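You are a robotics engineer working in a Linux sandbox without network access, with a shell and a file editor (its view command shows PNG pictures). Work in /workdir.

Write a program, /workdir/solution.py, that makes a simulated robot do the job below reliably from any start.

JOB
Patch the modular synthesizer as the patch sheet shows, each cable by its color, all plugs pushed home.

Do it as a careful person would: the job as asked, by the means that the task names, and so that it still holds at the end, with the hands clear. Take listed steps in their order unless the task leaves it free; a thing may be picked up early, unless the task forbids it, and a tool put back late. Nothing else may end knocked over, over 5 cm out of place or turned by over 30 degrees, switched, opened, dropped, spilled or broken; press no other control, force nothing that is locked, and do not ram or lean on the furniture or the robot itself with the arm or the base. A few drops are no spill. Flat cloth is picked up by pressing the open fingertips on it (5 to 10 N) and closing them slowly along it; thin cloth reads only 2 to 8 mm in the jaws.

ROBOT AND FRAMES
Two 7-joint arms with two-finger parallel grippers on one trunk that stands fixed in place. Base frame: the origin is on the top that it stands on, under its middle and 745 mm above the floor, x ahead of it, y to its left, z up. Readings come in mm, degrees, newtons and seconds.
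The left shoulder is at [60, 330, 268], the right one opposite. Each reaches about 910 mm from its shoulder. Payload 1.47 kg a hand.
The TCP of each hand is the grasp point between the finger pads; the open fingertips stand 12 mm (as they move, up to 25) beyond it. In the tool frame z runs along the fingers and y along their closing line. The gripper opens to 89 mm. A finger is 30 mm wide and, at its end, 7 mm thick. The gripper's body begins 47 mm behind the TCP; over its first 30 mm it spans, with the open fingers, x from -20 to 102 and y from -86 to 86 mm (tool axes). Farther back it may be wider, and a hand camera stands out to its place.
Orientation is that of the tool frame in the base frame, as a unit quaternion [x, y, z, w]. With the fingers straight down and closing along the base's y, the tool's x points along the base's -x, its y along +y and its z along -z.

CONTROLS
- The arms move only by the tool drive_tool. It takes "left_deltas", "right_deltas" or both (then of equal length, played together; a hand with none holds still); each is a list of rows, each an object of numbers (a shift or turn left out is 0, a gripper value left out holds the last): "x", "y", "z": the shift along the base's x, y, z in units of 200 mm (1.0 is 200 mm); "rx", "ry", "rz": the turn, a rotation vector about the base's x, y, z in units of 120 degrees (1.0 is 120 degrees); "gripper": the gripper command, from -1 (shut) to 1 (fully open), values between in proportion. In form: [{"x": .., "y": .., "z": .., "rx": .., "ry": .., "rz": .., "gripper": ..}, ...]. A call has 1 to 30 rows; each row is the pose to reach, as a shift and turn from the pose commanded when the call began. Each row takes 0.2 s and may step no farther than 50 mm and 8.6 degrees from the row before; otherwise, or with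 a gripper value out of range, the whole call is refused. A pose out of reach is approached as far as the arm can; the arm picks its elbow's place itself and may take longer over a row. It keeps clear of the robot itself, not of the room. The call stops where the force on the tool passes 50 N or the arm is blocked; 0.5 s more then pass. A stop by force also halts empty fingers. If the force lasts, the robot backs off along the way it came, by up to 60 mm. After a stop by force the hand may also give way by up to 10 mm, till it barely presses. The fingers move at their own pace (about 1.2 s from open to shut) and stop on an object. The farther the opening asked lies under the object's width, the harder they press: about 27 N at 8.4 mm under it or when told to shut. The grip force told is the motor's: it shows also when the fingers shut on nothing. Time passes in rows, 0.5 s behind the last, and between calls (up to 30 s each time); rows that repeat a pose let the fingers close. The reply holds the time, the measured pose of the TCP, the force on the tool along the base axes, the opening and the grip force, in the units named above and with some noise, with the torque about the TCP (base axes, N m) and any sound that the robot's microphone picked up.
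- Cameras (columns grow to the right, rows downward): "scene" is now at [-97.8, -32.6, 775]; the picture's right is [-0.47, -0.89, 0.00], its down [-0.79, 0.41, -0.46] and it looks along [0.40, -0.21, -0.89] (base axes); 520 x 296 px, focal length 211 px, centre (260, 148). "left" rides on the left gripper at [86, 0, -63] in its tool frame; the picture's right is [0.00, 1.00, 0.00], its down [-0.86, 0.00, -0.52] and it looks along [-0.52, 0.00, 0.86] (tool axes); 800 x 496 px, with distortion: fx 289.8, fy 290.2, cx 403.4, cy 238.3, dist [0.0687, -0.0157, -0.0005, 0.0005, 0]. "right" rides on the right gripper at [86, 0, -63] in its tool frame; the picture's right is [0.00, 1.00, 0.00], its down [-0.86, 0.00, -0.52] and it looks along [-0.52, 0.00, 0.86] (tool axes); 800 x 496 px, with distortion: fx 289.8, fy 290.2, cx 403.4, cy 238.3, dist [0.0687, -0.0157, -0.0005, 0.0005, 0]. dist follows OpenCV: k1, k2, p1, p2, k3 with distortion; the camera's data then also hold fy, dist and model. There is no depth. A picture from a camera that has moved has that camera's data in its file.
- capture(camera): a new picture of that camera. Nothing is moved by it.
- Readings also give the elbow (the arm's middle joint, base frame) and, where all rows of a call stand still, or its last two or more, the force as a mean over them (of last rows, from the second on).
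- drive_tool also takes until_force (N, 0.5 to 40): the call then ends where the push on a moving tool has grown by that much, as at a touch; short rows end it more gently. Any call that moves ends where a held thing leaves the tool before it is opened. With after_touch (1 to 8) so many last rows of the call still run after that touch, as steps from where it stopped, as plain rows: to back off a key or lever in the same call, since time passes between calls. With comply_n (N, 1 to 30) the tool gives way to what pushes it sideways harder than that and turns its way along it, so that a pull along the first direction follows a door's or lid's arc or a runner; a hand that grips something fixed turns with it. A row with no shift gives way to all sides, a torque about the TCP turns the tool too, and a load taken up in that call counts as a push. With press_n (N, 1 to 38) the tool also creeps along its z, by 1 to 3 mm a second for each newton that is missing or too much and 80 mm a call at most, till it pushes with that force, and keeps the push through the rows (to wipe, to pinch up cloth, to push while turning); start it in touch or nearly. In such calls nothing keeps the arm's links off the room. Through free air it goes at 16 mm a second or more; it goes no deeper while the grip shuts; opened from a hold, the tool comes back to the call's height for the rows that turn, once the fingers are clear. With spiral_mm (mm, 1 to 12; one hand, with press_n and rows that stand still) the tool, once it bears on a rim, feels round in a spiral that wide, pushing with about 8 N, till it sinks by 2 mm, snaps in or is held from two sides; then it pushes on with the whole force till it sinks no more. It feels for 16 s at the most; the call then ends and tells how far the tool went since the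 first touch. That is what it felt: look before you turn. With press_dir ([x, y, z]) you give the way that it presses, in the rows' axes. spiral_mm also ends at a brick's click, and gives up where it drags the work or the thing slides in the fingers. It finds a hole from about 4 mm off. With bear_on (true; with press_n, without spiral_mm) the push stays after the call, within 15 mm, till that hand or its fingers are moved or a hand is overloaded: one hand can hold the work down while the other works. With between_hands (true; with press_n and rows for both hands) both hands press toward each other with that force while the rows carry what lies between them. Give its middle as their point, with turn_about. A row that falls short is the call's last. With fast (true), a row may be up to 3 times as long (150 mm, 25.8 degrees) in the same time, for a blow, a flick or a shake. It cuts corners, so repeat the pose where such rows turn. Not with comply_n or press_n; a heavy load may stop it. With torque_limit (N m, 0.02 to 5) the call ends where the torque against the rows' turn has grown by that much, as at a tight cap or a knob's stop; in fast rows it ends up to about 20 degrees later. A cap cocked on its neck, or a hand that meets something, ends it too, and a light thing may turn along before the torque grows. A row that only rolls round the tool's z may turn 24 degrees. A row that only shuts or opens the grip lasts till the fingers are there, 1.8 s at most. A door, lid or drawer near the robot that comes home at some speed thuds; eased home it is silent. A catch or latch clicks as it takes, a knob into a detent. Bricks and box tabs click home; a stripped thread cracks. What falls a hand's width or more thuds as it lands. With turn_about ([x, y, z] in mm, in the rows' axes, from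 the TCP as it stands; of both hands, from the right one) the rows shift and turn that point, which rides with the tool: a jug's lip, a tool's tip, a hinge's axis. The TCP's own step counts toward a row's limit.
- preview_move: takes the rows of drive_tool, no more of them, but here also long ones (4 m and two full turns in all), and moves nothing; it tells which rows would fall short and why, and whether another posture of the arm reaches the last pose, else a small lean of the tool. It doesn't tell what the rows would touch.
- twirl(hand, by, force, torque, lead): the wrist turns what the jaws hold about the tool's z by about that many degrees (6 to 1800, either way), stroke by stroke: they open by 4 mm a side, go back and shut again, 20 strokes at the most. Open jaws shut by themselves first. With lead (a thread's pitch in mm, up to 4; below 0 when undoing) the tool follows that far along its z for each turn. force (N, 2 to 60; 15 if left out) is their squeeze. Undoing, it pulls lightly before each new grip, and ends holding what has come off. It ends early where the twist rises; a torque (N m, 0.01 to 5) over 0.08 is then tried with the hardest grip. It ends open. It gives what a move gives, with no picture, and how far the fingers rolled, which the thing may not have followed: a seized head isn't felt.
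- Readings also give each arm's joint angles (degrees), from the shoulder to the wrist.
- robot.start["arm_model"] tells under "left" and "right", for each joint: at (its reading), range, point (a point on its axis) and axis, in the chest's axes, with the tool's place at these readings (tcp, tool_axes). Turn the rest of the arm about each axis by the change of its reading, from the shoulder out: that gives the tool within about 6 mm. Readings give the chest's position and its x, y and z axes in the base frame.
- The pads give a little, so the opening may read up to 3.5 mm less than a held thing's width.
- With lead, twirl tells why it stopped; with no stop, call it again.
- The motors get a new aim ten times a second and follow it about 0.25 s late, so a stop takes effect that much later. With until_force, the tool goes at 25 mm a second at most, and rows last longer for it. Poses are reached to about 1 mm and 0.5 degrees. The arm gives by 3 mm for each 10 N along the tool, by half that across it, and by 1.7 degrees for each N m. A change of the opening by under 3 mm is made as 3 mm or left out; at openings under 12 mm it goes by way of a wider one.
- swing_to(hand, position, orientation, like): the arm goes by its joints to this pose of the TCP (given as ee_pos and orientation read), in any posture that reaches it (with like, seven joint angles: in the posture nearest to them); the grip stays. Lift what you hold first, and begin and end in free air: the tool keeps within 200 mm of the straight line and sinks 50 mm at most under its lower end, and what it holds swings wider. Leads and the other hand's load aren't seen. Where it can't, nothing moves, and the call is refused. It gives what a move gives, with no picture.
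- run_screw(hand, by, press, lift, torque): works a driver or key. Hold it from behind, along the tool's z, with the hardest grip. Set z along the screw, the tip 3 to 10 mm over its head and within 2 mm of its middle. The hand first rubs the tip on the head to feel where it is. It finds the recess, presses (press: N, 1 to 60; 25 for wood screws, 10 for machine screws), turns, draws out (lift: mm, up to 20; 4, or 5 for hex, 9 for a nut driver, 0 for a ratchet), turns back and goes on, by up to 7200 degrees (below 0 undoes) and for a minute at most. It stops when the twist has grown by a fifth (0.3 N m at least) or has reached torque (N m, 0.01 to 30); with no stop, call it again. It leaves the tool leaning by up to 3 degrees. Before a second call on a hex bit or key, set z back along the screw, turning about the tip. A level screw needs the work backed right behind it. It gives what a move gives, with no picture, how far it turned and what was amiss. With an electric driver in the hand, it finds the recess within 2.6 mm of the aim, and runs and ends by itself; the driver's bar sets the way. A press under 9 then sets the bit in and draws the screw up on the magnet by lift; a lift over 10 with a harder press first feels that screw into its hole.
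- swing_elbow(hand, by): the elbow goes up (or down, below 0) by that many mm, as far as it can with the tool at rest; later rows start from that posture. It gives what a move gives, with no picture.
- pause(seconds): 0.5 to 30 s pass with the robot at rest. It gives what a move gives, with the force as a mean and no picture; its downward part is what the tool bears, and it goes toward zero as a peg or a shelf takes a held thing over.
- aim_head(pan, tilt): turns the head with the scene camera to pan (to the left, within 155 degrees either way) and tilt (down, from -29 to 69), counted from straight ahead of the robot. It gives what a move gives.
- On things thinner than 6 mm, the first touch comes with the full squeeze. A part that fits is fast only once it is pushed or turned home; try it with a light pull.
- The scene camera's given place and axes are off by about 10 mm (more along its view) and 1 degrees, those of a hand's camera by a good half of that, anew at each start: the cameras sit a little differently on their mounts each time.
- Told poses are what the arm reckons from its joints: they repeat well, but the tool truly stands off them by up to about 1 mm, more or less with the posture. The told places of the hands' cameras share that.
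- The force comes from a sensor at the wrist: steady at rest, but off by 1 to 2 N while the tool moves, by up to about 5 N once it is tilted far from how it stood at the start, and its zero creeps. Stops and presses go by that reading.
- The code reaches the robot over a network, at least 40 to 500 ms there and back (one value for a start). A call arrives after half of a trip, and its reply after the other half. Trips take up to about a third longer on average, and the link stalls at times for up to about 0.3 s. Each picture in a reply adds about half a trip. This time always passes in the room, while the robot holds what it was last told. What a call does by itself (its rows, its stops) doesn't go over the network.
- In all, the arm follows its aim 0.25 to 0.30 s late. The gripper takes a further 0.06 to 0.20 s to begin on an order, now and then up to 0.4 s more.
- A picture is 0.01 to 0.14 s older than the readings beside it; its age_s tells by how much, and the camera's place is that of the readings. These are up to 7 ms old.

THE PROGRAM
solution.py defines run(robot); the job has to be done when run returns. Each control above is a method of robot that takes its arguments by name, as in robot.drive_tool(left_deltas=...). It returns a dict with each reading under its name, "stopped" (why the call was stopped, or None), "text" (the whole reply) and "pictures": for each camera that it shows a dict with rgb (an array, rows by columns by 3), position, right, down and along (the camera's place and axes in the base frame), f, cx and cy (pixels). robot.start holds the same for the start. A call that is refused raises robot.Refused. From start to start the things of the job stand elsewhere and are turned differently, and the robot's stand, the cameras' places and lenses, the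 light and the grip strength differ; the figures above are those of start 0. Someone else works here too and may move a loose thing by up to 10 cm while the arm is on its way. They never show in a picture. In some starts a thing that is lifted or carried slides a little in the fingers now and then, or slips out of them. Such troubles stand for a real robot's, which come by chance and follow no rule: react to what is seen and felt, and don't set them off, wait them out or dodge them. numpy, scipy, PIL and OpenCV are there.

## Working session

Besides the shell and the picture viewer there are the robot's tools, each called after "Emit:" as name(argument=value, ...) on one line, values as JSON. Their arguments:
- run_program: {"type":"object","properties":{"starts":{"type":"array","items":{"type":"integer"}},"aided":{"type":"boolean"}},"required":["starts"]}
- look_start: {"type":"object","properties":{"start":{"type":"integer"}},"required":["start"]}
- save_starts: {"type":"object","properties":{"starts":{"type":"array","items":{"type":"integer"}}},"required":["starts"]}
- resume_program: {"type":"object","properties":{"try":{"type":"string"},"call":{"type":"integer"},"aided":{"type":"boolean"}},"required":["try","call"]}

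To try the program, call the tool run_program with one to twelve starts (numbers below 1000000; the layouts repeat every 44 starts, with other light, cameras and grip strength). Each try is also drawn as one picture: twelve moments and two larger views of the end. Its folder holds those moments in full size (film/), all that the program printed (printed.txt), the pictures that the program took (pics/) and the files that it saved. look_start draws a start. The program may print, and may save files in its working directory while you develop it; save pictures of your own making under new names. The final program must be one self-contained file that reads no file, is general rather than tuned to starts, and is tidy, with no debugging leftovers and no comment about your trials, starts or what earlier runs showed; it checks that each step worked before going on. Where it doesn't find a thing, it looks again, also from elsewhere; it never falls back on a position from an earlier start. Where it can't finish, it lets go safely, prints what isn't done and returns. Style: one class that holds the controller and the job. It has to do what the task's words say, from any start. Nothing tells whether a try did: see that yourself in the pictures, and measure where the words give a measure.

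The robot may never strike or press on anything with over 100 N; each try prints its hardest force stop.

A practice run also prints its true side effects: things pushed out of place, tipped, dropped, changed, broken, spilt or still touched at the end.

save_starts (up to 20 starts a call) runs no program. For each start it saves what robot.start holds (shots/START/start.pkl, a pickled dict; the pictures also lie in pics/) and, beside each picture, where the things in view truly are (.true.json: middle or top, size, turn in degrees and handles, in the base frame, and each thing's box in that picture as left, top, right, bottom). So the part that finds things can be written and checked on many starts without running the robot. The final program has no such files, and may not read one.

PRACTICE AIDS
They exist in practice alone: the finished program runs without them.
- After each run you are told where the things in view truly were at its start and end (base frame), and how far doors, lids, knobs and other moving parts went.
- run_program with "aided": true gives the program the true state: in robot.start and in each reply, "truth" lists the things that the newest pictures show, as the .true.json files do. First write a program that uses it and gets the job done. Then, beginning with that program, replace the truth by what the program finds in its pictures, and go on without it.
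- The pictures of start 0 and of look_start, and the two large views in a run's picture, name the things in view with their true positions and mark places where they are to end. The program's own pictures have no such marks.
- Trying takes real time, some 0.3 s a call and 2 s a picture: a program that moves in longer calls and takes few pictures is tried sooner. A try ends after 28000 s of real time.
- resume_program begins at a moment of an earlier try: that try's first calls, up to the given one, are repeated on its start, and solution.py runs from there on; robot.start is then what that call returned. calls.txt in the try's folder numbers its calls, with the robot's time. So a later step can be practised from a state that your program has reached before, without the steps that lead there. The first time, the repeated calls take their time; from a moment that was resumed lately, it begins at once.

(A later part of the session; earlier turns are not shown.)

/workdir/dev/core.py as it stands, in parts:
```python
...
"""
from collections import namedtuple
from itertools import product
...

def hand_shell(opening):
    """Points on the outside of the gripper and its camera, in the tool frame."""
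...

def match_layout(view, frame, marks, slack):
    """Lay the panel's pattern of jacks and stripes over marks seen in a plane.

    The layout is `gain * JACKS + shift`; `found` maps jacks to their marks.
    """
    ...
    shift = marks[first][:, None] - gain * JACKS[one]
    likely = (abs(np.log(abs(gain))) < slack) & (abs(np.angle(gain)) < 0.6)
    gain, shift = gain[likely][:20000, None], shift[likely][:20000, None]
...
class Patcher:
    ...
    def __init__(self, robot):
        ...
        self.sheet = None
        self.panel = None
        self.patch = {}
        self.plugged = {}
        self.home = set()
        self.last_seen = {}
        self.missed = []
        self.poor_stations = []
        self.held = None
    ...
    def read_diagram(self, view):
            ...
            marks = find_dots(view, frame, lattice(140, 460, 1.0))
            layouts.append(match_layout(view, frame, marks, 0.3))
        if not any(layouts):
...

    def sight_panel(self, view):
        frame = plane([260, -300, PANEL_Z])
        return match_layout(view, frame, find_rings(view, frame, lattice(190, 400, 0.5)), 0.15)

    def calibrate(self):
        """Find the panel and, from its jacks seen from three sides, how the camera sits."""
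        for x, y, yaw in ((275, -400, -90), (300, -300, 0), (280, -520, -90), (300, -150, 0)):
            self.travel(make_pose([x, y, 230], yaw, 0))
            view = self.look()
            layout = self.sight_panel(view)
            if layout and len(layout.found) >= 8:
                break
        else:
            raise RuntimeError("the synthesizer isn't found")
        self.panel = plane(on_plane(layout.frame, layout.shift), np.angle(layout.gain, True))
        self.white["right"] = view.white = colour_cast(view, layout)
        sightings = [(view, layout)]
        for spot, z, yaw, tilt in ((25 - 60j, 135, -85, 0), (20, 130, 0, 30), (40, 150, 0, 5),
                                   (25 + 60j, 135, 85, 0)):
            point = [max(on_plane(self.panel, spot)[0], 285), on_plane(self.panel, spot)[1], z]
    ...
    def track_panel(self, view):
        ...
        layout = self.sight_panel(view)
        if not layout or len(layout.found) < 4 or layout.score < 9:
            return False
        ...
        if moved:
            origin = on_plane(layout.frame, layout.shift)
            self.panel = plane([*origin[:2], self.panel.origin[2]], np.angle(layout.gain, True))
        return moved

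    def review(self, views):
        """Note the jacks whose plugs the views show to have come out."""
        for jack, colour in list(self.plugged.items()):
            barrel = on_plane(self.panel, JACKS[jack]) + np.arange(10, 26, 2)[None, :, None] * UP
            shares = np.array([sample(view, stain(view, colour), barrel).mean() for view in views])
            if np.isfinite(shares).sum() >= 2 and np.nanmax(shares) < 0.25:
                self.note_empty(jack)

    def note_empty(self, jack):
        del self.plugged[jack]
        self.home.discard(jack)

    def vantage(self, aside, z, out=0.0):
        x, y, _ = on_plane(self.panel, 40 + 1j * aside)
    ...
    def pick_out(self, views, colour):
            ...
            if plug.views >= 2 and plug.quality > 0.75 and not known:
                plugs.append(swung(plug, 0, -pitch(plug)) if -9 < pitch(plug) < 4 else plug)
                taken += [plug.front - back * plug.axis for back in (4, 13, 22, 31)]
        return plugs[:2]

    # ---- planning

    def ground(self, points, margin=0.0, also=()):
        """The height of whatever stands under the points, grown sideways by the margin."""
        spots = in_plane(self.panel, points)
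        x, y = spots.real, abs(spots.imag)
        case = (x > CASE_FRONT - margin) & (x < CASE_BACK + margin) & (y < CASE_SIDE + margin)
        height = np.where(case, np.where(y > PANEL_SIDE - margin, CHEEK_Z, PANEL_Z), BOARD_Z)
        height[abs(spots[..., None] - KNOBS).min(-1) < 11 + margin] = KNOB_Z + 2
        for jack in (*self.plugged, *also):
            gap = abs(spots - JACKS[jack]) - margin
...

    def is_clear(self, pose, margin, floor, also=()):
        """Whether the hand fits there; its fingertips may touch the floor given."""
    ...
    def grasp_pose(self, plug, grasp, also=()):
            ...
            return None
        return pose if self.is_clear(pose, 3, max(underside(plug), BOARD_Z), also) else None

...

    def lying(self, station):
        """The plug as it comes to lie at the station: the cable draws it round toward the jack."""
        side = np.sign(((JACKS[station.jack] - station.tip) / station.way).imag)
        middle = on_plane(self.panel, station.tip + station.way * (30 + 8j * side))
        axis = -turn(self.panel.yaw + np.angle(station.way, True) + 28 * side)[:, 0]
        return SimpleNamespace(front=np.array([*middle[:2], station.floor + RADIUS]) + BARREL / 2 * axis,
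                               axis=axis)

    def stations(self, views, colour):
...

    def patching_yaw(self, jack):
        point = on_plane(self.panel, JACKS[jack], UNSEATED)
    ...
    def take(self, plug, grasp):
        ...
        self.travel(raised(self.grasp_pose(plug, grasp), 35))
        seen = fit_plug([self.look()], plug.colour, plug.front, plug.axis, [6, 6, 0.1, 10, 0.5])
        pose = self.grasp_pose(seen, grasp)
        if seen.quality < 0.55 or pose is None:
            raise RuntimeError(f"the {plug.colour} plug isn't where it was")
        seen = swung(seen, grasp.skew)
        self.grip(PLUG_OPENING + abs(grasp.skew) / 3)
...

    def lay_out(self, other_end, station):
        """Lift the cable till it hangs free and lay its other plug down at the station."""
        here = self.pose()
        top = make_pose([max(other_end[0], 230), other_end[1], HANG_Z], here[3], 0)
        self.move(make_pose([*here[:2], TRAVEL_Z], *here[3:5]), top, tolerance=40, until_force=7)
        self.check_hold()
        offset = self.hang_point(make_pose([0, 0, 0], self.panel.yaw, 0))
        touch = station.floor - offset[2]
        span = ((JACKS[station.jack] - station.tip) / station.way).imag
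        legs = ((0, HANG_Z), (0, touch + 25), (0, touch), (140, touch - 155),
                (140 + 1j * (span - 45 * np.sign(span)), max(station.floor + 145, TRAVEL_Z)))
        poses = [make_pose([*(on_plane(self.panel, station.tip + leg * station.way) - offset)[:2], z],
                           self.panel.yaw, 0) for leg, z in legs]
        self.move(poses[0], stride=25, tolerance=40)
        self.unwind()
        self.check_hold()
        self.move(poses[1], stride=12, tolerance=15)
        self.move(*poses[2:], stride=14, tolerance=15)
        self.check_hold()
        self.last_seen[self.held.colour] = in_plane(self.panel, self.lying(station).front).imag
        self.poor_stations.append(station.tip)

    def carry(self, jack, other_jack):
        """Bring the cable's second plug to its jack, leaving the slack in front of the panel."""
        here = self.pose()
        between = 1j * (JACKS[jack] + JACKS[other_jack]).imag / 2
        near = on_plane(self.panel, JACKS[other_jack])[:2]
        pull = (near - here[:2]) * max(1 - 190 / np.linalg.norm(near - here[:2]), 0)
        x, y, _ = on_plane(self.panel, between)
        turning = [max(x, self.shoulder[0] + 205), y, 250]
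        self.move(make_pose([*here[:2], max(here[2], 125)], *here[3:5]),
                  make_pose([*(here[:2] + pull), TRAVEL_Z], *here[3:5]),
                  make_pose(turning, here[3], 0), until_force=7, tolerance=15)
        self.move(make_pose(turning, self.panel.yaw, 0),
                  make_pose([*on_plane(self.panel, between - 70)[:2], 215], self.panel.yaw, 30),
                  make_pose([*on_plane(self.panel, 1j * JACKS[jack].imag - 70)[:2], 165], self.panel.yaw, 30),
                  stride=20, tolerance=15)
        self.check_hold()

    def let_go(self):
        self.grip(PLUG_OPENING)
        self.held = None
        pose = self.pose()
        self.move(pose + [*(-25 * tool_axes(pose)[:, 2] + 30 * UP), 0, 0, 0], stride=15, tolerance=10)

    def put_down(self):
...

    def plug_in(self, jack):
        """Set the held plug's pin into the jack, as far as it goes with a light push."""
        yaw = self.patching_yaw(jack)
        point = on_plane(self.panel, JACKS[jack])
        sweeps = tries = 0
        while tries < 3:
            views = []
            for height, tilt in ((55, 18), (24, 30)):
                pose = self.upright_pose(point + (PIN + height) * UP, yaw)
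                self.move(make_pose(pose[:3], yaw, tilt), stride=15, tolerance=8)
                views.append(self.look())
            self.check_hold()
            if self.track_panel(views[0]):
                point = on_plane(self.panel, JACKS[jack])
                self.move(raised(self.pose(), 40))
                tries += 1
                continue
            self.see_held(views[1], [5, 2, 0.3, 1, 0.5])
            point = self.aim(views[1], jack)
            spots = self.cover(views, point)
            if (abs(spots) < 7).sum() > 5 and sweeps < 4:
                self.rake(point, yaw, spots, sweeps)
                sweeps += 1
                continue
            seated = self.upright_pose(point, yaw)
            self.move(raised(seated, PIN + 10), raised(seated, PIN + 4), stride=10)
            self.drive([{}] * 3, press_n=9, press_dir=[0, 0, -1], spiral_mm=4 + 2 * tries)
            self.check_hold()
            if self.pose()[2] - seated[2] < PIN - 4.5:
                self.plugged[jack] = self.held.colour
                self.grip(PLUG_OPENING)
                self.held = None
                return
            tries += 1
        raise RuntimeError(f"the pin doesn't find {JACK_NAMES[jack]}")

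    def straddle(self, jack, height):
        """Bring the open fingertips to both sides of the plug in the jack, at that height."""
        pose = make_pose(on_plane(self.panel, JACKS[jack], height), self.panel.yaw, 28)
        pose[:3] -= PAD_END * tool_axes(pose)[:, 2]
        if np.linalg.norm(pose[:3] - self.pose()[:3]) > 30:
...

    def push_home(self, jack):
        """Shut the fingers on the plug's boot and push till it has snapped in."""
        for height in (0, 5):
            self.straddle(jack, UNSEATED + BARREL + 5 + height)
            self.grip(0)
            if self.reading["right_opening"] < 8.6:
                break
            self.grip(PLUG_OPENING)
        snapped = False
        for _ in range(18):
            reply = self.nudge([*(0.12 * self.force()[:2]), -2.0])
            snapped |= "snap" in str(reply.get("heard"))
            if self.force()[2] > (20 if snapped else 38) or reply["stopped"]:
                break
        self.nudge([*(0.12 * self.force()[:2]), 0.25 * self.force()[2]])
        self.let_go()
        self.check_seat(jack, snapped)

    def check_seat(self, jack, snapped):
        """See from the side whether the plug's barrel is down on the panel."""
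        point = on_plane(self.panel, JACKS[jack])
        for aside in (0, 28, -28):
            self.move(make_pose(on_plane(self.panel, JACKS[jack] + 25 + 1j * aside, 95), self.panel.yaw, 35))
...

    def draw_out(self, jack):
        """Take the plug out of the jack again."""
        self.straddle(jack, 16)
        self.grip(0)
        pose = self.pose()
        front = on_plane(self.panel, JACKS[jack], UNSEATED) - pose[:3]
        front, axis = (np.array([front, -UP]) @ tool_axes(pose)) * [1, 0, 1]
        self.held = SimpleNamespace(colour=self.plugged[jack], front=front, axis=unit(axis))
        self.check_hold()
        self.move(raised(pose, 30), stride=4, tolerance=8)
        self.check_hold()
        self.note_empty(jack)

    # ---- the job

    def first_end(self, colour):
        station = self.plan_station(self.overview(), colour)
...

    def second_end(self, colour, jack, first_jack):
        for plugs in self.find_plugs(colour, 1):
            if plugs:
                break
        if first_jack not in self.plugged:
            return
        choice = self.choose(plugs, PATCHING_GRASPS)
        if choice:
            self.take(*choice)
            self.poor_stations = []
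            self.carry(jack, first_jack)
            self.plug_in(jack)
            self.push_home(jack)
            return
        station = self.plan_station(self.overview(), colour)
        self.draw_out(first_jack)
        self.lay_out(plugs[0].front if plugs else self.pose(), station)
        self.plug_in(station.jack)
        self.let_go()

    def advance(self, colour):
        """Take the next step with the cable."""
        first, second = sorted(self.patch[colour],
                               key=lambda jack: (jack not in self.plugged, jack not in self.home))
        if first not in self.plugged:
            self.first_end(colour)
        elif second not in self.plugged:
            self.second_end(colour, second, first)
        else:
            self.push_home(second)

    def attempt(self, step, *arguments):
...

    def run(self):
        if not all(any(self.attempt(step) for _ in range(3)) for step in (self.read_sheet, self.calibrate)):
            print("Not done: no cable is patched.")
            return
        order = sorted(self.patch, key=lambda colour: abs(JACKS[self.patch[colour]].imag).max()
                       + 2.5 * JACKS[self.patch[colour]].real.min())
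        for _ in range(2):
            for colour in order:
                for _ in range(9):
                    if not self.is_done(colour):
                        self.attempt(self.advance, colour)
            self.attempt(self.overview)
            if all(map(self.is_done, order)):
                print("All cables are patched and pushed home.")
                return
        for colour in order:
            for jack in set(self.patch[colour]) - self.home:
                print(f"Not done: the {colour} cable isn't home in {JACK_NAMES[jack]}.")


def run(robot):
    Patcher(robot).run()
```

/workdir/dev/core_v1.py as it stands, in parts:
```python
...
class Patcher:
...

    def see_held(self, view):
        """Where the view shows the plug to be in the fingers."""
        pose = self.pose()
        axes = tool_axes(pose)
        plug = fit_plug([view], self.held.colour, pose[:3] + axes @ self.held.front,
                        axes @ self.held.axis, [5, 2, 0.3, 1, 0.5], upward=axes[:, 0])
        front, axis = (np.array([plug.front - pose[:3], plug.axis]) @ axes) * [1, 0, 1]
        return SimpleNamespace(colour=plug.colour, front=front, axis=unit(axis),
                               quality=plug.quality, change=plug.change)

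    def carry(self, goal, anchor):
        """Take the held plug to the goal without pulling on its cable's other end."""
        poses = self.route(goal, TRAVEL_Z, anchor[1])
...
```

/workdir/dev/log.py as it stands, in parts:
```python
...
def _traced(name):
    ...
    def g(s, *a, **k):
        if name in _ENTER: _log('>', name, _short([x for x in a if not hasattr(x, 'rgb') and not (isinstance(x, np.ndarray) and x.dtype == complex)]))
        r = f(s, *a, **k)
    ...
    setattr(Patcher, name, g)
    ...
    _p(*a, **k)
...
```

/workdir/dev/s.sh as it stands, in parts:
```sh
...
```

```bash
cd /workdir/dev; cat > t6.py <<'EOF'
from t4 import *
for r in (0,2,3,5):
    R=f'/workdir/runs/015_start{r}'; P,L=setup(R); out=[]
    for m in re.finditer(r'> take \(\{colour=(\w+) front=\[(.*?)\] axis=\[(.*?)\] views=\d quality=(\S+?)[ }].*?#(\d+) PIC',L,re.S):
        c,f,a,n=m[1],vec(m[2]),unit(vec(m[3])),int(m[5]); v=see(P,runpic(R,n))
        p=fit_plug([v],c,f,a,[6,6,.1,10,.5]); q=fit_plug([v],c,f-30*a,-a,[6,6,.1,10,.5])
        out.append(f'{n}{c[0]} {float(m[4]):.2f}>{p.quality:.2f}/{q.quality:.2f} d{np.linalg.norm(p.front-f):.1f}')
    print(r,'; '.join(out))
EOF
python3 t6.py; cd ..; python3 dev/v.py 3 1.5:230,60,570,330 015_start0 498 015_start2 316 015_start5 305 015_start0 612 015_start5 514 423
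```

```text
0 34b 0.99>0.99/0.82 d0.4; 67b 0.95>0.96/0.81 d0.8; 134r 0.98>0.98/0.80 d0.6; 167r 0.98>0.98/0.79 d0.5; 237g 0.99>0.99/0.82 d0.7; 497g 0.76>0.66/0.63 d1.7; 541g 0.94>1.00/0.82 d1.2; 579y 0.98>0.98/0.81 d0.8; 612y 0.89>1.00/0.80 d0.9
2 34b 1.00>1.00/0.81 d0.4; 76b 0.97>0.97/0.82 d0.8; 139r 0.96>0.99/0.82 d0.6; 172r 0.97>1.00/0.81 d0.3; 247g 0.99>0.99/0.81 d0.5; 315g 0.80>0.75/0.89 d2.8
3 46b 1.00>1.00/0.81 d0.4; 79b 0.97>0.98/0.81 d0.6; 148r 0.98>0.99/0.82 d0.8; 214r 0.97>0.99/0.82 d0.9; 283g 0.99>1.00/0.81 d0.6; 364g 0.99>0.99/0.82 d0.8; 410g 0.99>1.00/0.81 d0.6; 449g 0.95>0.93/0.83 d0.5; 482g 0.97>0.99/0.80 d0.7; 558g 0.97>0.99/0.81 d0.7; 591y 0.96>0.81/0.72 d0.7; 615y 0.97>0.98/0.80 d0.8
5 34b 0.99>0.99/0.82 d0.5; 67b 0.94>0.96/0.80 d0.9; 133r 0.98>0.99/0.80 d0.8; 166r 0.94>0.99/0.82 d1.0; 236g 0.99>0.99/0.82 d0.7; 305g 0.98>0.99/0.82 d0.2; 323g 0.98>0.99/0.82 d0.1; 423g 0.95>0.99/0.81 d1.0; 443g 0.99>1.00/0.80 d0.5; 514y 0.83>0.88/0.87 d1.3; 547y 0.99>1.00/0.81 d0.2Traceback (most recent call last):
  File "/workdir/dev/v.py", line 7, in <module>
    im=cv2.imread(M[int(x)])[::-1,::-1][box[1]:box[3],box[0]:box[2]]
                  ~^^^^^^^^
KeyError: 498
```

```bash
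cd /workdir && cp dev/core.py dev/core_v3.py && sed -n '1,14p' tmp/ed1.py > tmp/edlib.py && cat > tmp/ed2.py <<'EOF'
exec(open('/workdir/tmp/edlib.py').read())
rep('''def match_layout(view, frame, marks, slack):
    """Lay the panel's pattern of jacks and stripes over marks seen in a plane.

''','''def match_layout(view, frame, marks, slack, within):
    """Lay the panel's pattern of jacks and stripes over marks seen in a plane.

    Its scale may be off by the slack, and its middle lies within that way of the origin.
''')
rep("& (abs(np.angle(gain)) < 0.6)","& (abs(np.angle(gain)) < 0.6) & (abs(shift) < within)")
rep("match_layout(view, frame, marks, 0.3)","match_layout(view, frame, marks, 0.3, 400)")
func('sight_panel','''
    def sight_panel(self, view):
        """The panel's layout in the view; once known, it is sought less than two modules away."""
        frame, within = (self.panel, 112) if self.panel else (plane([260, -300, PANEL_Z]), 400)
        return match_layout(view, frame, find_rings(view, frame, lattice(190, 210 + within / 2, 0.5)),
                            0.15, within)
''')
rep('''        for x, y, yaw in ((275, -400, -90)''','''        self.panel = None
        for x, y, yaw in ((275, -400, -90)''')
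rep('''            origin = on_plane(layout.frame, layout.shift)
            self.panel = plane([*origin[:2], self.panel.origin[2]], np.angle(layout.gain, True))
''','''            self.panel = plane(on_plane(self.panel, layout.shift),
                               self.panel.yaw + np.angle(layout.gain, True))
''')
rep("len(layout.found) < 4 or layout.score < 9","len(layout.found) < 5 or layout.score < 11")
func('review','''
    def review(self, views):
        """Note the jacks whose plugs the views show to have come out."""
        for jack, colour in list(self.plugged.items()):
            frame = plane(on_plane(self.panel, JACKS[jack]), self.panel.yaw)
            barrel = frame.origin + np.arange(10, 26, 2)[None, :, None] * UP
            shares = np.array([sample(view, stain(view, colour), barrel).mean() for view in views])
            if np.isfinite(shares).sum() < 2 or np.nanmax(shares) > 0.15:
                continue
            rings = np.concatenate([find_rings(view, frame, lattice(14, 14, 0.5)) for view in views])
            if jack not in self.home or (abs(rings) < 3).any():
                self.note_empty(jack)
''')
rep('''        self.home.discard(jack)

    def vantage''','''        self.snapped.discard(jack)
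        self.home.discard(jack)

    def vantage''')
rep('''        self.home = set()
''','''        self.snapped = set()
        self.home = set()
        self.vain_pushes = Counter()
''')
rep("from collections import namedtuple","from collections import Counter, namedtuple")
rep('''                plugs.append(swung(plug, 0, -pitch(plug)) if -9 < pitch(plug) < 4 else plug)
''','''                plugs.append(self.settle(views, plug))
''')
rep('''        return plugs[:2]
''','''        return plugs[:2]

    def settle(self, views, plug):
        """The plug as lying flat on what is under it, if the views agree with that."""
        flat = swung(plug, 0, -pitch(plug))
        floor = PANEL_Z if flat.front[2] > 40 else BOARD_Z if flat.front[2] > 9.5 else 0
        if abs(pitch(plug)) > 14 or abs(flat.front[2] - RADIUS - floor) > 4:
            return plug
        flat.front[2] = floor + RADIUS
        flat = fit_plug(views, plug.colour, flat.front, flat.axis, [6, 6, 0.03, 10, 0.1])
        return flat if flat.quality > plug.quality - 0.04 else plug
''')
rep("def ground(self, points, margin=0.0, also=()):","def ground(self, points, margin, standing):")
rep('''"""The height of whatever stands under the points, grown sideways by the margin."""''',
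    '''"""The height of what is under the points, grown by the margin, with plugs in those jacks."""''')
rep("for jack in (*self.plugged, *also):","for jack in standing:")
func('is_clear','''
    def is_clear(self, pose, margin, floor, standing):
        """Whether the hand fits there; its fingertips may touch the floor given."""
        points = pose[:3] + self.shell @ tool_axes(pose).T
        ground = self.ground(points, margin, standing)
        return ((points[:, 2] > ground) | (ground < floor + 3)).all()
''')
rep("return pose if self.is_clear(pose, 3, max(underside(plug), BOARD_Z), also) else None",
    "floor = max(underside(plug), BOARD_Z)\n        return pose if self.is_clear(pose, 3, floor, [*self.plugged, *also]) else None")
func('lying','''
    def lying(self, station):
        """The plug as it comes to lie at the station: the cable draws it round toward the jack."""
        shift, way = drawn_round(station.way, np.sign(station.span))
        middle = np.array([*on_plane(self.panel, station.tip + shift)[:2], station.floor + RADIUS])
        axis = -turn(self.panel.yaw + np.angle(way, True))[:, 0]
        return SimpleNamespace(front=middle + BARREL / 2 * axis, axis=axis)
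''')
rep('''def hand_shell(''','''def drawn_round(way, side):
    """How a plug ends up whose cable is laid out that way and then to that side.

    Gives the shift from where its tip was set down to its barrel's middle, and its cable's way.
    """
    return way * (11 + 14j * side), way * np.exp(1j * np.radians(18 * side))


def hand_shell(''')
func('stations','''
    def stations(self, views, colour, jacks):
        """Places for the cable's loose plug while the other is in one of the jacks; best first.

        The plug's tip is set down at a spot, and the cable is laid from there in a U that
        starts out in the given way and spans the distance to the jack.
        """
        def room_at(free, shift, way):
            room = cv2.distanceTransform(free.astype(np.uint8), cv2.DIST_L2, 5) * step
            places = (shift + np.array([-22, 0, 22, 45]) * way) / step
            return np.min([np.roll(room, (-round(place.real), -round(place.imag)), (0, 1))
                           for place in places], 0)[::3, ::2].ravel()

        step = 3.0
        spots = lattice(150, 450, step) + 30
        tips = spots[::3, ::2].ravel()
        on_board = ((spots.real > BOARD_FRONT) & (spots.real < BOARD_BACK)
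                    & (spots.imag > BOARD_RIGHT) & (spots.imag < BOARD_LEFT))
        colours = [vividness(view, colour) for view in views]
        options = []
        for floor in (BOARD_Z, PANEL_Z):
            points = on_plane(plane([*self.panel.origin[:2], floor + 2], self.panel.yaw), spots)
            level = (self.ground(points, 0, [*self.plugged, *jacks]) == floor) & on_board
            clutter = np.fmin.reduce([sample(view, image, points) for view, image in zip(views, colours)])
            for way, side in product((1 + 0j, -1 + 0j), (1, -1)):
                to_edge = room_at(level, *drawn_round(way, side))
                to_clutter = room_at(~(level & (clutter > 0.5)), *drawn_round(way, side))
                for jack in jacks:
                    reach = (JACKS[jack] - tips) / way
                    cost = (2 * np.maximum(26 - to_edge, 0) + 2.5 * np.maximum(50 - to_clutter, 0)
                            + 0.6 * np.maximum(abs(side * reach.imag - 145) - 20, 0)
                            + 0.4 * np.maximum(abs(reach.real - 45) - 35, 0) + 30 * (way.real < 0)
                            + sum(0.7 * np.maximum(30 - abs(tips - poor), 0) for poor in self.poor_stations))
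                    good = (to_edge > 12) & (abs(side * reach.imag - 170) < 70)
                    options += [SimpleNamespace(tip=tips[k], way=way, span=reach[k].imag, floor=floor,
                                                jack=jack, cost=cost[k]) for k in np.flatnonzero(good)]
        return sorted(options, key=lambda station: station.cost)

    def laying_poses(self, station, offset):
        """The hand's way while it lays the cable, whose lower tip hangs at that offset."""
        touch = station.floor - offset[2]
        legs = ((0, HANG_Z), (0, touch + 25), (0, touch), (140, touch - 155),
                (140 + 1j * (station.span - 45 * np.sign(station.span)), max(station.floor + 145, TRAVEL_Z)))
        return [make_pose([*(on_plane(self.panel, station.tip + leg * station.way) - offset)[:2], z],
                          self.panel.yaw, 0) for leg, z in legs]
''')
func('plan_station','''
    def plan_station(self, views, colour, jacks):
        """The best station at which the plug can be taken even if it comes to lie a little off."""
        def risk(station):
            poses = self.laying_poses(station, np.array([-50, 0, -370]))
            if not all(self.is_clear(pose, 10, 0, self.plugged) for pose in poses):
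                return np.inf
            plug = self.lying(station)
            strays = [swung(plug, yaw) for yaw in (0, 0, 10, -10, 20, -20)]
            strays += [SimpleNamespace(front=plug.front + [x, y, 0], axis=plug.axis)
                       for x, y in ((12, 0), (-12, 0), (0, 15), (0, -15))]
            ranks = [next((rank for rank, grasp in enumerate(PATCHING_GRASPS)
                           if self.grasp_pose(stray, grasp, [station.jack]) is not None), 30)
                     for stray in strays]
            return 0.8 * sum(ranks)

        best, tried = SimpleNamespace(tip=None, cost=300), []
        for station in self.stations(views, colour, jacks):
            if station.cost > best.cost or len(tried) > 150:
                break
            if all(abs(station.tip - other.tip) > 10 or station.jack != other.jack for other in tried):
                tried.append(station)
                station.cost += risk(station)
                best = min(best, station, key=lambda option: option.cost)
        return best
''')
func('patching_yaw','''
    def clear_pose(self, jack, pose_at):
        """Of the poses for working at the jack, given by their yaw, one clear of the other plugs."""
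        others = set(self.plugged) - {jack}
        for margin in (5, 2, -2):
            for yaw in self.panel.yaw + np.array([0, 15, -15, 30, -30, 45, -45]):
                pose = pose_at(yaw)
                if self.wound(pose) is not None and self.is_clear(pose, margin, PANEL_Z, others):
                    return pose
        return pose_at(self.panel.yaw)
''')
rep('''        seen = fit_plug([self.look()], plug.colour, plug.front, plug.axis, [6, 6, 0.1, 10, 0.5])
        pose = self.grasp_pose(seen, grasp)
        if seen.quality < 0.55 or pose is None:
            raise RuntimeError(f"the {plug.colour} plug isn't where it was")
''','''        view = self.look()
        seen, reversal = (fit_plug([view], plug.colour, front, axis, [6, 6, 0.03, 10, 0.1]) for front, axis
                          in ((plug.front, plug.axis), (plug.front - 30 * plug.axis, -plug.axis)))
        if seen.quality < max(0.7, reversal.quality + 0.06):
            raise RuntimeError(f"the {plug.colour} plug isn't as it seemed")
        if self.grasp_pose(seen, grasp) is None and np.linalg.norm(seen.front - plug.front) < 2:
            seen = plug
        pose = self.grasp_pose(seen, grasp)
        if pose is None:
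            raise RuntimeError(f"the {plug.colour} plug has moved out of reach")
''')
func('see_held','''
    def see_held(self, view):
        """Note where the view shows the plug to be in the fingers."""
        pose = self.pose()
        axes = tool_axes(pose)
        plug = fit_plug([view], self.held.colour, pose[:3] + axes @ self.held.front,
                        axes @ self.held.axis, [5, 2, 0.3, 1, 0.5], upward=axes[:, 0])
        if plug.quality < 0.45:
            raise RuntimeError(f"the {plug.colour} plug doesn't sit right in the fingers")
        self.held.front = (plug.front - pose[:3]) @ axes * [1, 0, 1]
        return plug
''')
func('lay_out','''
    def lay_out(self, other_end, station):
        """Lift the cable till it hangs free and lay its other plug down at the station."""
        here = self.pose()
        top = make_pose([max(other_end[0], 230), other_end[1], HANG_Z], here[3], 0)
        self.move(make_pose([*here[:2], TRAVEL_Z], *here[3:5]), top, tolerance=40, until_force=7)
        self.check_hold()
        over, near, *poses = self.laying_poses(station, self.hang_point(make_pose([0, 0, 0], self.panel.yaw, 0)))
        self.move(over, stride=25, tolerance=40)
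        self.unwind()
        self.check_hold()
        self.note_laid(station)
        self.move(near, stride=12, tolerance=15)
        self.move(*poses, stride=14, tolerance=15)
        self.check_hold()

    def note_laid(self, station):
        self.last_seen[self.held.colour] = in_plane(self.panel, self.lying(station).front).imag
        self.poor_stations.append(station.tip)
''')
func('carry','''
    def carry(self, jack, other_jack):
        """Bring the cable's second plug to its jack, leaving the slack away from the other jacks."""
        here = self.pose()
        ends = JACKS[[jack, other_jack]]
        between = 1j * ends.imag.mean()
        in_front = ends.real.min() < 0
        near = on_plane(self.panel, ends[1])[:2]
        pull = (near - here[:2]) * max(1 - 190 / np.linalg.norm(near - here[:2]), 0)
        x, y, _ = on_plane(self.panel, between + (0 if in_front else 80))
        turning = [max(x, self.shoulder[0] + 205), y, 250]
        self.move(make_pose([*here[:2], max(here[2], 125)], *here[3:5]),
                  make_pose([*(here[:2] + pull), TRAVEL_Z], *here[3:5]),
                  make_pose(turning, here[3], 0), until_force=7, tolerance=15)
        if in_front:
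            slack = ((between - 70, 215, 30), (1j * ends[0].imag - 70, 165, 30))
        else:
            slack = ((between + 130, 190, 10), (ends[0] + 85, 165, 18))
        self.move(make_pose(turning, self.panel.yaw, 0),
                  *(make_pose([*on_plane(self.panel, spot)[:2], z], self.panel.yaw, tilt) for spot, z, tilt in slack),
                  stride=20, tolerance=15)
        self.check_hold()
''')
func('plug_in','''
    def plug_in(self, jack):
        """Set the held plug's pin into the jack, as far as it goes with a light push."""
        sweeps = tries = 0
        while tries < 3:
            point = on_plane(self.panel, JACKS[jack])
            yaw = self.clear_pose(jack, lambda yaw: self.upright_pose(point + UNSEATED * UP, yaw))[3]
            aside = np.copysign(20, self.pose()[1] - point[1]) * turn(yaw)[:, 1]
            views = []
            for shift, tilt in ((aside + 55 * UP, 18), (24 * UP, 30)):
                pose = self.upright_pose(point + PIN * UP + shift, yaw)
                self.move(make_pose(pose[:3], yaw, tilt), stride=15, tolerance=8)
                views.append(self.look())
            self.check_hold()
            if self.track_panel(views[0]):
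                self.move(raised(self.pose(), 40))
                tries += 1
                continue
            self.see_held(views[1])
            point = self.aim(views[1], jack)
            spots = self.cover(views, point)
            if (abs(spots) < 5.5).sum() > 6 and sweeps < 4:
                self.rake(point, yaw, spots, sweeps)
                sweeps += 1
                continue
            seated = self.upright_pose(point, yaw)
            self.move(raised(seated, PIN + 10), raised(seated, PIN + 4), stride=10)
            reply = self.drive([{}] * 3, press_n=9, press_dir=[0, 0, -1], spiral_mm=4 + 2 * tries)
            self.check_hold()
            if -4 < self.pose()[2] - seated[2] < PIN - 4.5:
                self.plugged[jack] = self.held.colour
                self.note_snap(jack, reply)
                self.grip(PLUG_OPENING)
                self.held = None
                return
            self.move(raised(self.pose(), 25), stride=10)
            tries += 1
        raise RuntimeError(f"the pin doesn't find {JACK_NAMES[jack]}")

    def note_snap(self, jack, reply):
        if "snap" in str(reply.get("heard")):
            self.snapped.add(jack)
''')
func('straddle','''
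    def pinch(self, jack, height):
        """Shut the fingertips, at that height, on the plug in the jack; give their opening."""
        def pose_at(yaw):
            pose = make_pose(on_plane(self.panel, JACKS[jack], height), yaw, 28)
            pose[:3] -= PAD_END * tool_axes(pose)[:, 2]
            return pose

        pose = self.clear_pose(jack, pose_at)
        if np.linalg.norm(pose[:3] - self.pose()[:3]) > 45:
            behind = pose + [*(22 * turn(pose[3])[:, 0]), 0, 0, 0]
            self.grip(PLUG_OPENING + 5)
            self.travel(raised(behind, 45))
            self.move(behind, stride=10, until_force=6)
        self.move(pose, stride=6, until_force=6)
        self.grip(0)
        if self.reading["right_opening"] < 2:
            self.note_empty(jack)
            raise RuntimeError(f"there is no plug in {JACK_NAMES[jack]}")
        return self.reading["right_opening"]
''')
func('push_home','''
    def push_home(self, jack):
        """Shut the fingers on the plug's boot and push till it has snapped in."""
        self.vain_pushes[jack] += 1
        boot = BARREL + 5 + (0 if jack in self.snapped else UNSEATED)
        if self.pinch(jack, boot) > 8.6:
            self.grip(PLUG_OPENING)
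            self.pinch(jack, boot + 5)
        lowest = self.pose()[2] - 22
        for _ in range(20):
            reply = self.nudge([*(0.12 * self.force()[:2]), -2.0])
            self.note_snap(jack, reply)
            pushed = self.force()[2] > (20 if jack in self.snapped else 39)
            if pushed or reply["stopped"] or self.pose()[2] < lowest:
                break
        self.nudge([*(0.12 * self.force()[:2]), 0.25 * self.force()[2]])
        self.let_go()
        if not self.is_seated(jack):
            raise RuntimeError(f"the plug in {JACK_NAMES[jack]} isn't home")
        self.home.add(jack)
        self.vain_pushes[jack] = 0
''')
func('check_seat','''
    def is_seated(self, jack):
        """See from the side whether the barrel is down on the panel; if it is hidden, go by ear."""
        point = on_plane(self.panel, JACKS[jack])
        for aside in (0, 28, -28):
            self.move(make_pose(on_plane(self.panel, JACKS[jack] + 25 + 1j * aside, 95), self.panel.yaw, 35))
            plug = fit_plug([self.look()], self.plugged[jack], point + 2 * UP, -UP, [5, 2, 0.3, 1, 1],
                            upward=self.panel.axes[:, 0])
            if plug.quality > 0.75:
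                return plug.front[2] - point[2] < (2.5 if jack in self.snapped else 1.5)
        return jack in self.snapped
''')
func('draw_out','''
    def draw_out(self, jack):
        """Take the plug out of the jack again."""
        self.pinch(jack, 16)
        pose = self.pose()
        front = on_plane(self.panel, JACKS[jack], 0 if jack in self.snapped else UNSEATED) - pose[:3]
        front, axis = (np.array([front, -UP]) @ tool_axes(pose)) * [1, 0, 1]
        self.held = SimpleNamespace(colour=self.plugged[jack], front=front, axis=unit(axis))
        self.check_hold()
        self.move(raised(pose, 30), stride=4, tolerance=8)
        self.check_hold()
        self.note_empty(jack)
''')
func('first_end','''
    def find_station(self, colour, jacks, views=None):
        station = self.plan_station(views or self.overview(), colour, jacks)
        if station.tip is None:
            raise RuntimeError(f"there is no room for the {colour} cable")
        return station

    def first_end(self, colour, views):
        """Take either plug, lay the other one out, and set the first into its jack."""
        station = self.find_station(colour, self.patch[colour], views)
        for plugs in self.find_plugs(colour, 6):
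            choice = self.choose(plugs, PATCHING_GRASPS) or self.choose(plugs, CARRYING_GRASPS)
            if choice:
                break
        else:
            raise RuntimeError(f"no {colour} plug can be taken")
        plug, grasp = choice
        self.take(plug, grasp)
        self.lay_out(next((other.front for other in plugs if other is not plug), plug.front), station)
        if grasp in PATCHING_GRASPS:
            self.plug_in(station.jack)
            self.let_go()
        else:
            self.put_down()
''')
func('second_end','''
    def second_end(self, colour, jack, first_jack):
        """Patch the cable's loose plug; if it lies badly, lay it out anew."""
        plugs = next(filter(None, self.find_plugs(colour, 2)), [])
        if first_jack not in self.plugged:
            return
        if choice := self.choose(plugs, PATCHING_GRASPS):
            self.take(*choice)
            self.poor_stations = []
            self.carry(jack, first_jack)
            self.plug_in(jack)
            self.push_home(jack)
        elif not (first_jack in self.snapped and self.move_aside(colour, plugs, first_jack)):
            station = self.find_station(colour, self.patch[colour])
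            self.draw_out(first_jack)
            self.lay_out(plugs[0].front if plugs else self.pose(), station)
            self.plug_in(station.jack)
            self.let_go()

    def move_aside(self, colour, plugs, jack):
        """Carry the loose plug of a cable that is fast in the jack to a station; tell whether it went."""
        station = self.find_station(colour, [jack])
        goals = {grasp: self.grasp_pose(self.lying(station), grasp) for grasp in CARRYING_GRASPS}
        choice = self.choose(plugs, [grasp for grasp, goal in goals.items() if goal is not None])
        if choice:
            self.take(*choice)
            self.note_laid(station)
            self.travel(raised(goals[choice[1]], 25), until_force=7)
            self.put_down()
        return bool(choice)
''')
func('advance','''
    def advance(self, colour, views):
        """Take the next step with the cable; views of the board as it is now may be given."""
        first, second = sorted(self.patch[colour],
                               key=lambda jack: (jack not in self.plugged, jack not in self.home))
        if first not in self.plugged:
            self.first_end(colour, views)
        elif second not in self.plugged:
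            self.second_end(colour, second, first)
        else:
            if self.vain_pushes[second] >= 2:
                self.vain_pushes[second] = 0
                self.draw_out(second)
                self.plug_in(second)
            self.push_home(second)

    def patch_one(self, colours):
        """Patch one of the cables and take it off the list: the first, unless it lacks room."""
        views = self.overview()
        colour = min(colours[:2], key=lambda colour: 20 * colours.index(colour)
                     + self.plan_station(views, colour, self.patch[colour]).cost)
        colours.remove(colour)
        for step in range(10):
            if not self.is_done(colour):
                self.attempt(self.advance, colour, None if step else views)
''')
func('run','''
    def run(self):
        if not all(any(self.attempt(step) for _ in range(3)) for step in (self.read_sheet, self.calibrate)):
            print("Not done: no cable is patched.")
            return
        # From the panel's middle outward, and front jacks before plugs stand behind them.
        order = sorted(self.patch, key=lambda colour: abs(JACKS[self.patch[colour]].imag).max()
                       + 2.5 * JACKS[self.patch[colour]].real.min())
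        for _ in range(2):
            colours = [colour for colour in order if not self.is_done(colour)]
            for _ in range(len(colours) + 2):
                if colours:
                    self.attempt(self.patch_one, colours)
            self.attempt(self.overview)
            if all(map(self.is_done, order)):
                print("All cables are patched and pushed home.")
                return
        for colour in order:
            for jack in set(self.patch[colour]) - self.home:
                print(f"Not done: the {colour} cable isn't home in {JACK_NAMES[jack]}.")
''')
open('/workdir/dev/core.py','w').write(s)
s=open('/workdir/dev/log.py').read()
rep("    _N[0] += 'Setback' in str(a)\n    if _N[0] > _MAX: raise","    _N[0] += 'file' not in k and 'Setback' in str(a)\n    if 'file' not in k and _N[0] > _MAX: raise")
rep("if not hasattr(x, 'rgb') and","if not hasattr(x, 'rgb') and not (isinstance(x, list) and x and hasattr(x[0], 'rgb')) and")
rep("if r is not None or name not in _ENTER:","if name == 'track_panel':\n            if r: _log('!! panel moved', _short(s.panel))\n            return r\n        if r is not None or name not in _ENTER:")
rep("'check_seat') and","'is_seated') and")
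rep("'take_cable')","'take_cable', 'note_empty', 'move_aside')")
rep("'check_seat', 'cover')","'is_seated', 'cover', 'track_panel')")
rep("def print(*a","""_fp = fit_plug
def fit_plug(views, colour, front, axis, sigma, **k):
    r = _fp(views, colour, front, axis, sigma, **k)
    if len(views) == 1 and sigma[-1] != 0.5: _log('  fit', _short(r))
    return r
def print(*a""")
open('/workdir/dev/log.py','w').write(s)
EOF
python3 tmp/ed2.py && sed -i 's/(truth|seen|held|panel)/(truth|seen|held|panel|fit)/' dev/s.sh && cd dev && cat > t3.py <<'EOF'
from t4 import *
for r,ns,pl,cs in ((0,(19,21,23),{},('blue','red')),(0,None,{2:'blue',13:'blue'},('red','green')),(0,None,{2:'blue',13:'blue',5:'red',6:'red'},('green','yellow')),(3,None,{2:'blue',13:'blue',5:'red',6:'red'},('green','yellow')),(5,None,{2:'blue',13:'blue',5:'red',6:'red'},('green','yellow'))):
    R=f'/workdir/runs/015_start{r}'; P,L=setup(R); M=sorted(runpics(R))
    if ns is None:
        n0=int(re.search(r'> advance \(%s\)\n   #(\d+)'%cs[0],L)[1]); ns=[n for n in M if n>=n0][:3]
    views=[see(P,runpic(R,n)) for n in ns]; P.plugged=dict(pl); P.home=set(pl)
    print(r,[P.track_panel(v) for v in views]); P.review(views); assert P.plugged==pl
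    for c in cs:
        t=time.time(); s=P.plan_station(views,c,P.patch[c]); print('  ',c,s.tip,s.way,s.floor,s.jack,round(s.cost),round(time.time()-t,1))
P.plugged.update({7:'y',10:'y'})
for j in (9,14,8,0):
  for lean,front in ((30,[-3.6,0,36.9]),(40,[0,0,34])):
    P.held=SimpleNamespace(front=np.array(front),axis=np.array([np.sin(np.radians(lean)),0,np.cos(np.radians(lean))]))
    print(j,lean,P.clear_pose(j,lambda yaw:P.upright_pose(on_plane(P.panel,JACKS[j],5),yaw))[3]-P.panel.yaw)
R='/workdir/runs/015_start3'; P,L=setup(R); P.plugged={5:'red'}
views=[see(P,runpic(R,n)) for n in (172,174,176)]; print([(p.front,p.axis,p.quality) for p in P.pick_out(views,'red')])
EOF
python3 t3.py
```

```text
0 [np.False_, np.False_, np.False_]
   blue (-39+96j) (1+0j) 54.8 13 6 0.2
   red (-39-156j) (1+0j) 54.8 6 0 0.2
0 [np.False_, np.False_, np.False_]
   red (-39-144j) (1+0j) 54.8 5 0 0.2
   green (-39+60j) (1+0j) 54.8 9 4 0.2
0 [np.False_, np.False_, np.False_]
   green (-39+84j) (1+0j) 54.8 9 58 0.2
   yellow (-30-312j) (1+0j) 9.0 10 5 0.7
3 [np.False_, np.False_, np.False_]
   green (-57-342j) (1+0j) 9.0 14 60 0.2
   yellow (-30-312j) (1+0j) 9.0 10 5 0.6
5 [np.False_, np.False_, np.False_]
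   green (-57-336j) (1+0j) 9.0 14 57 0.2
   yellow (-30-312j) (1+0j) 9.0 10 5 0.6
9 30 0.0
9 40 0.0
14 30 -30.0
14 40 -45.0
8 30 0.0
8 40 0.0
0 30 0.0
0 40 -30.0
[(array([ 211.86, -450.01,   59.8 ]), array([-0.98, -0.21, -0.  ]), np.float32(0.8661749))]
```

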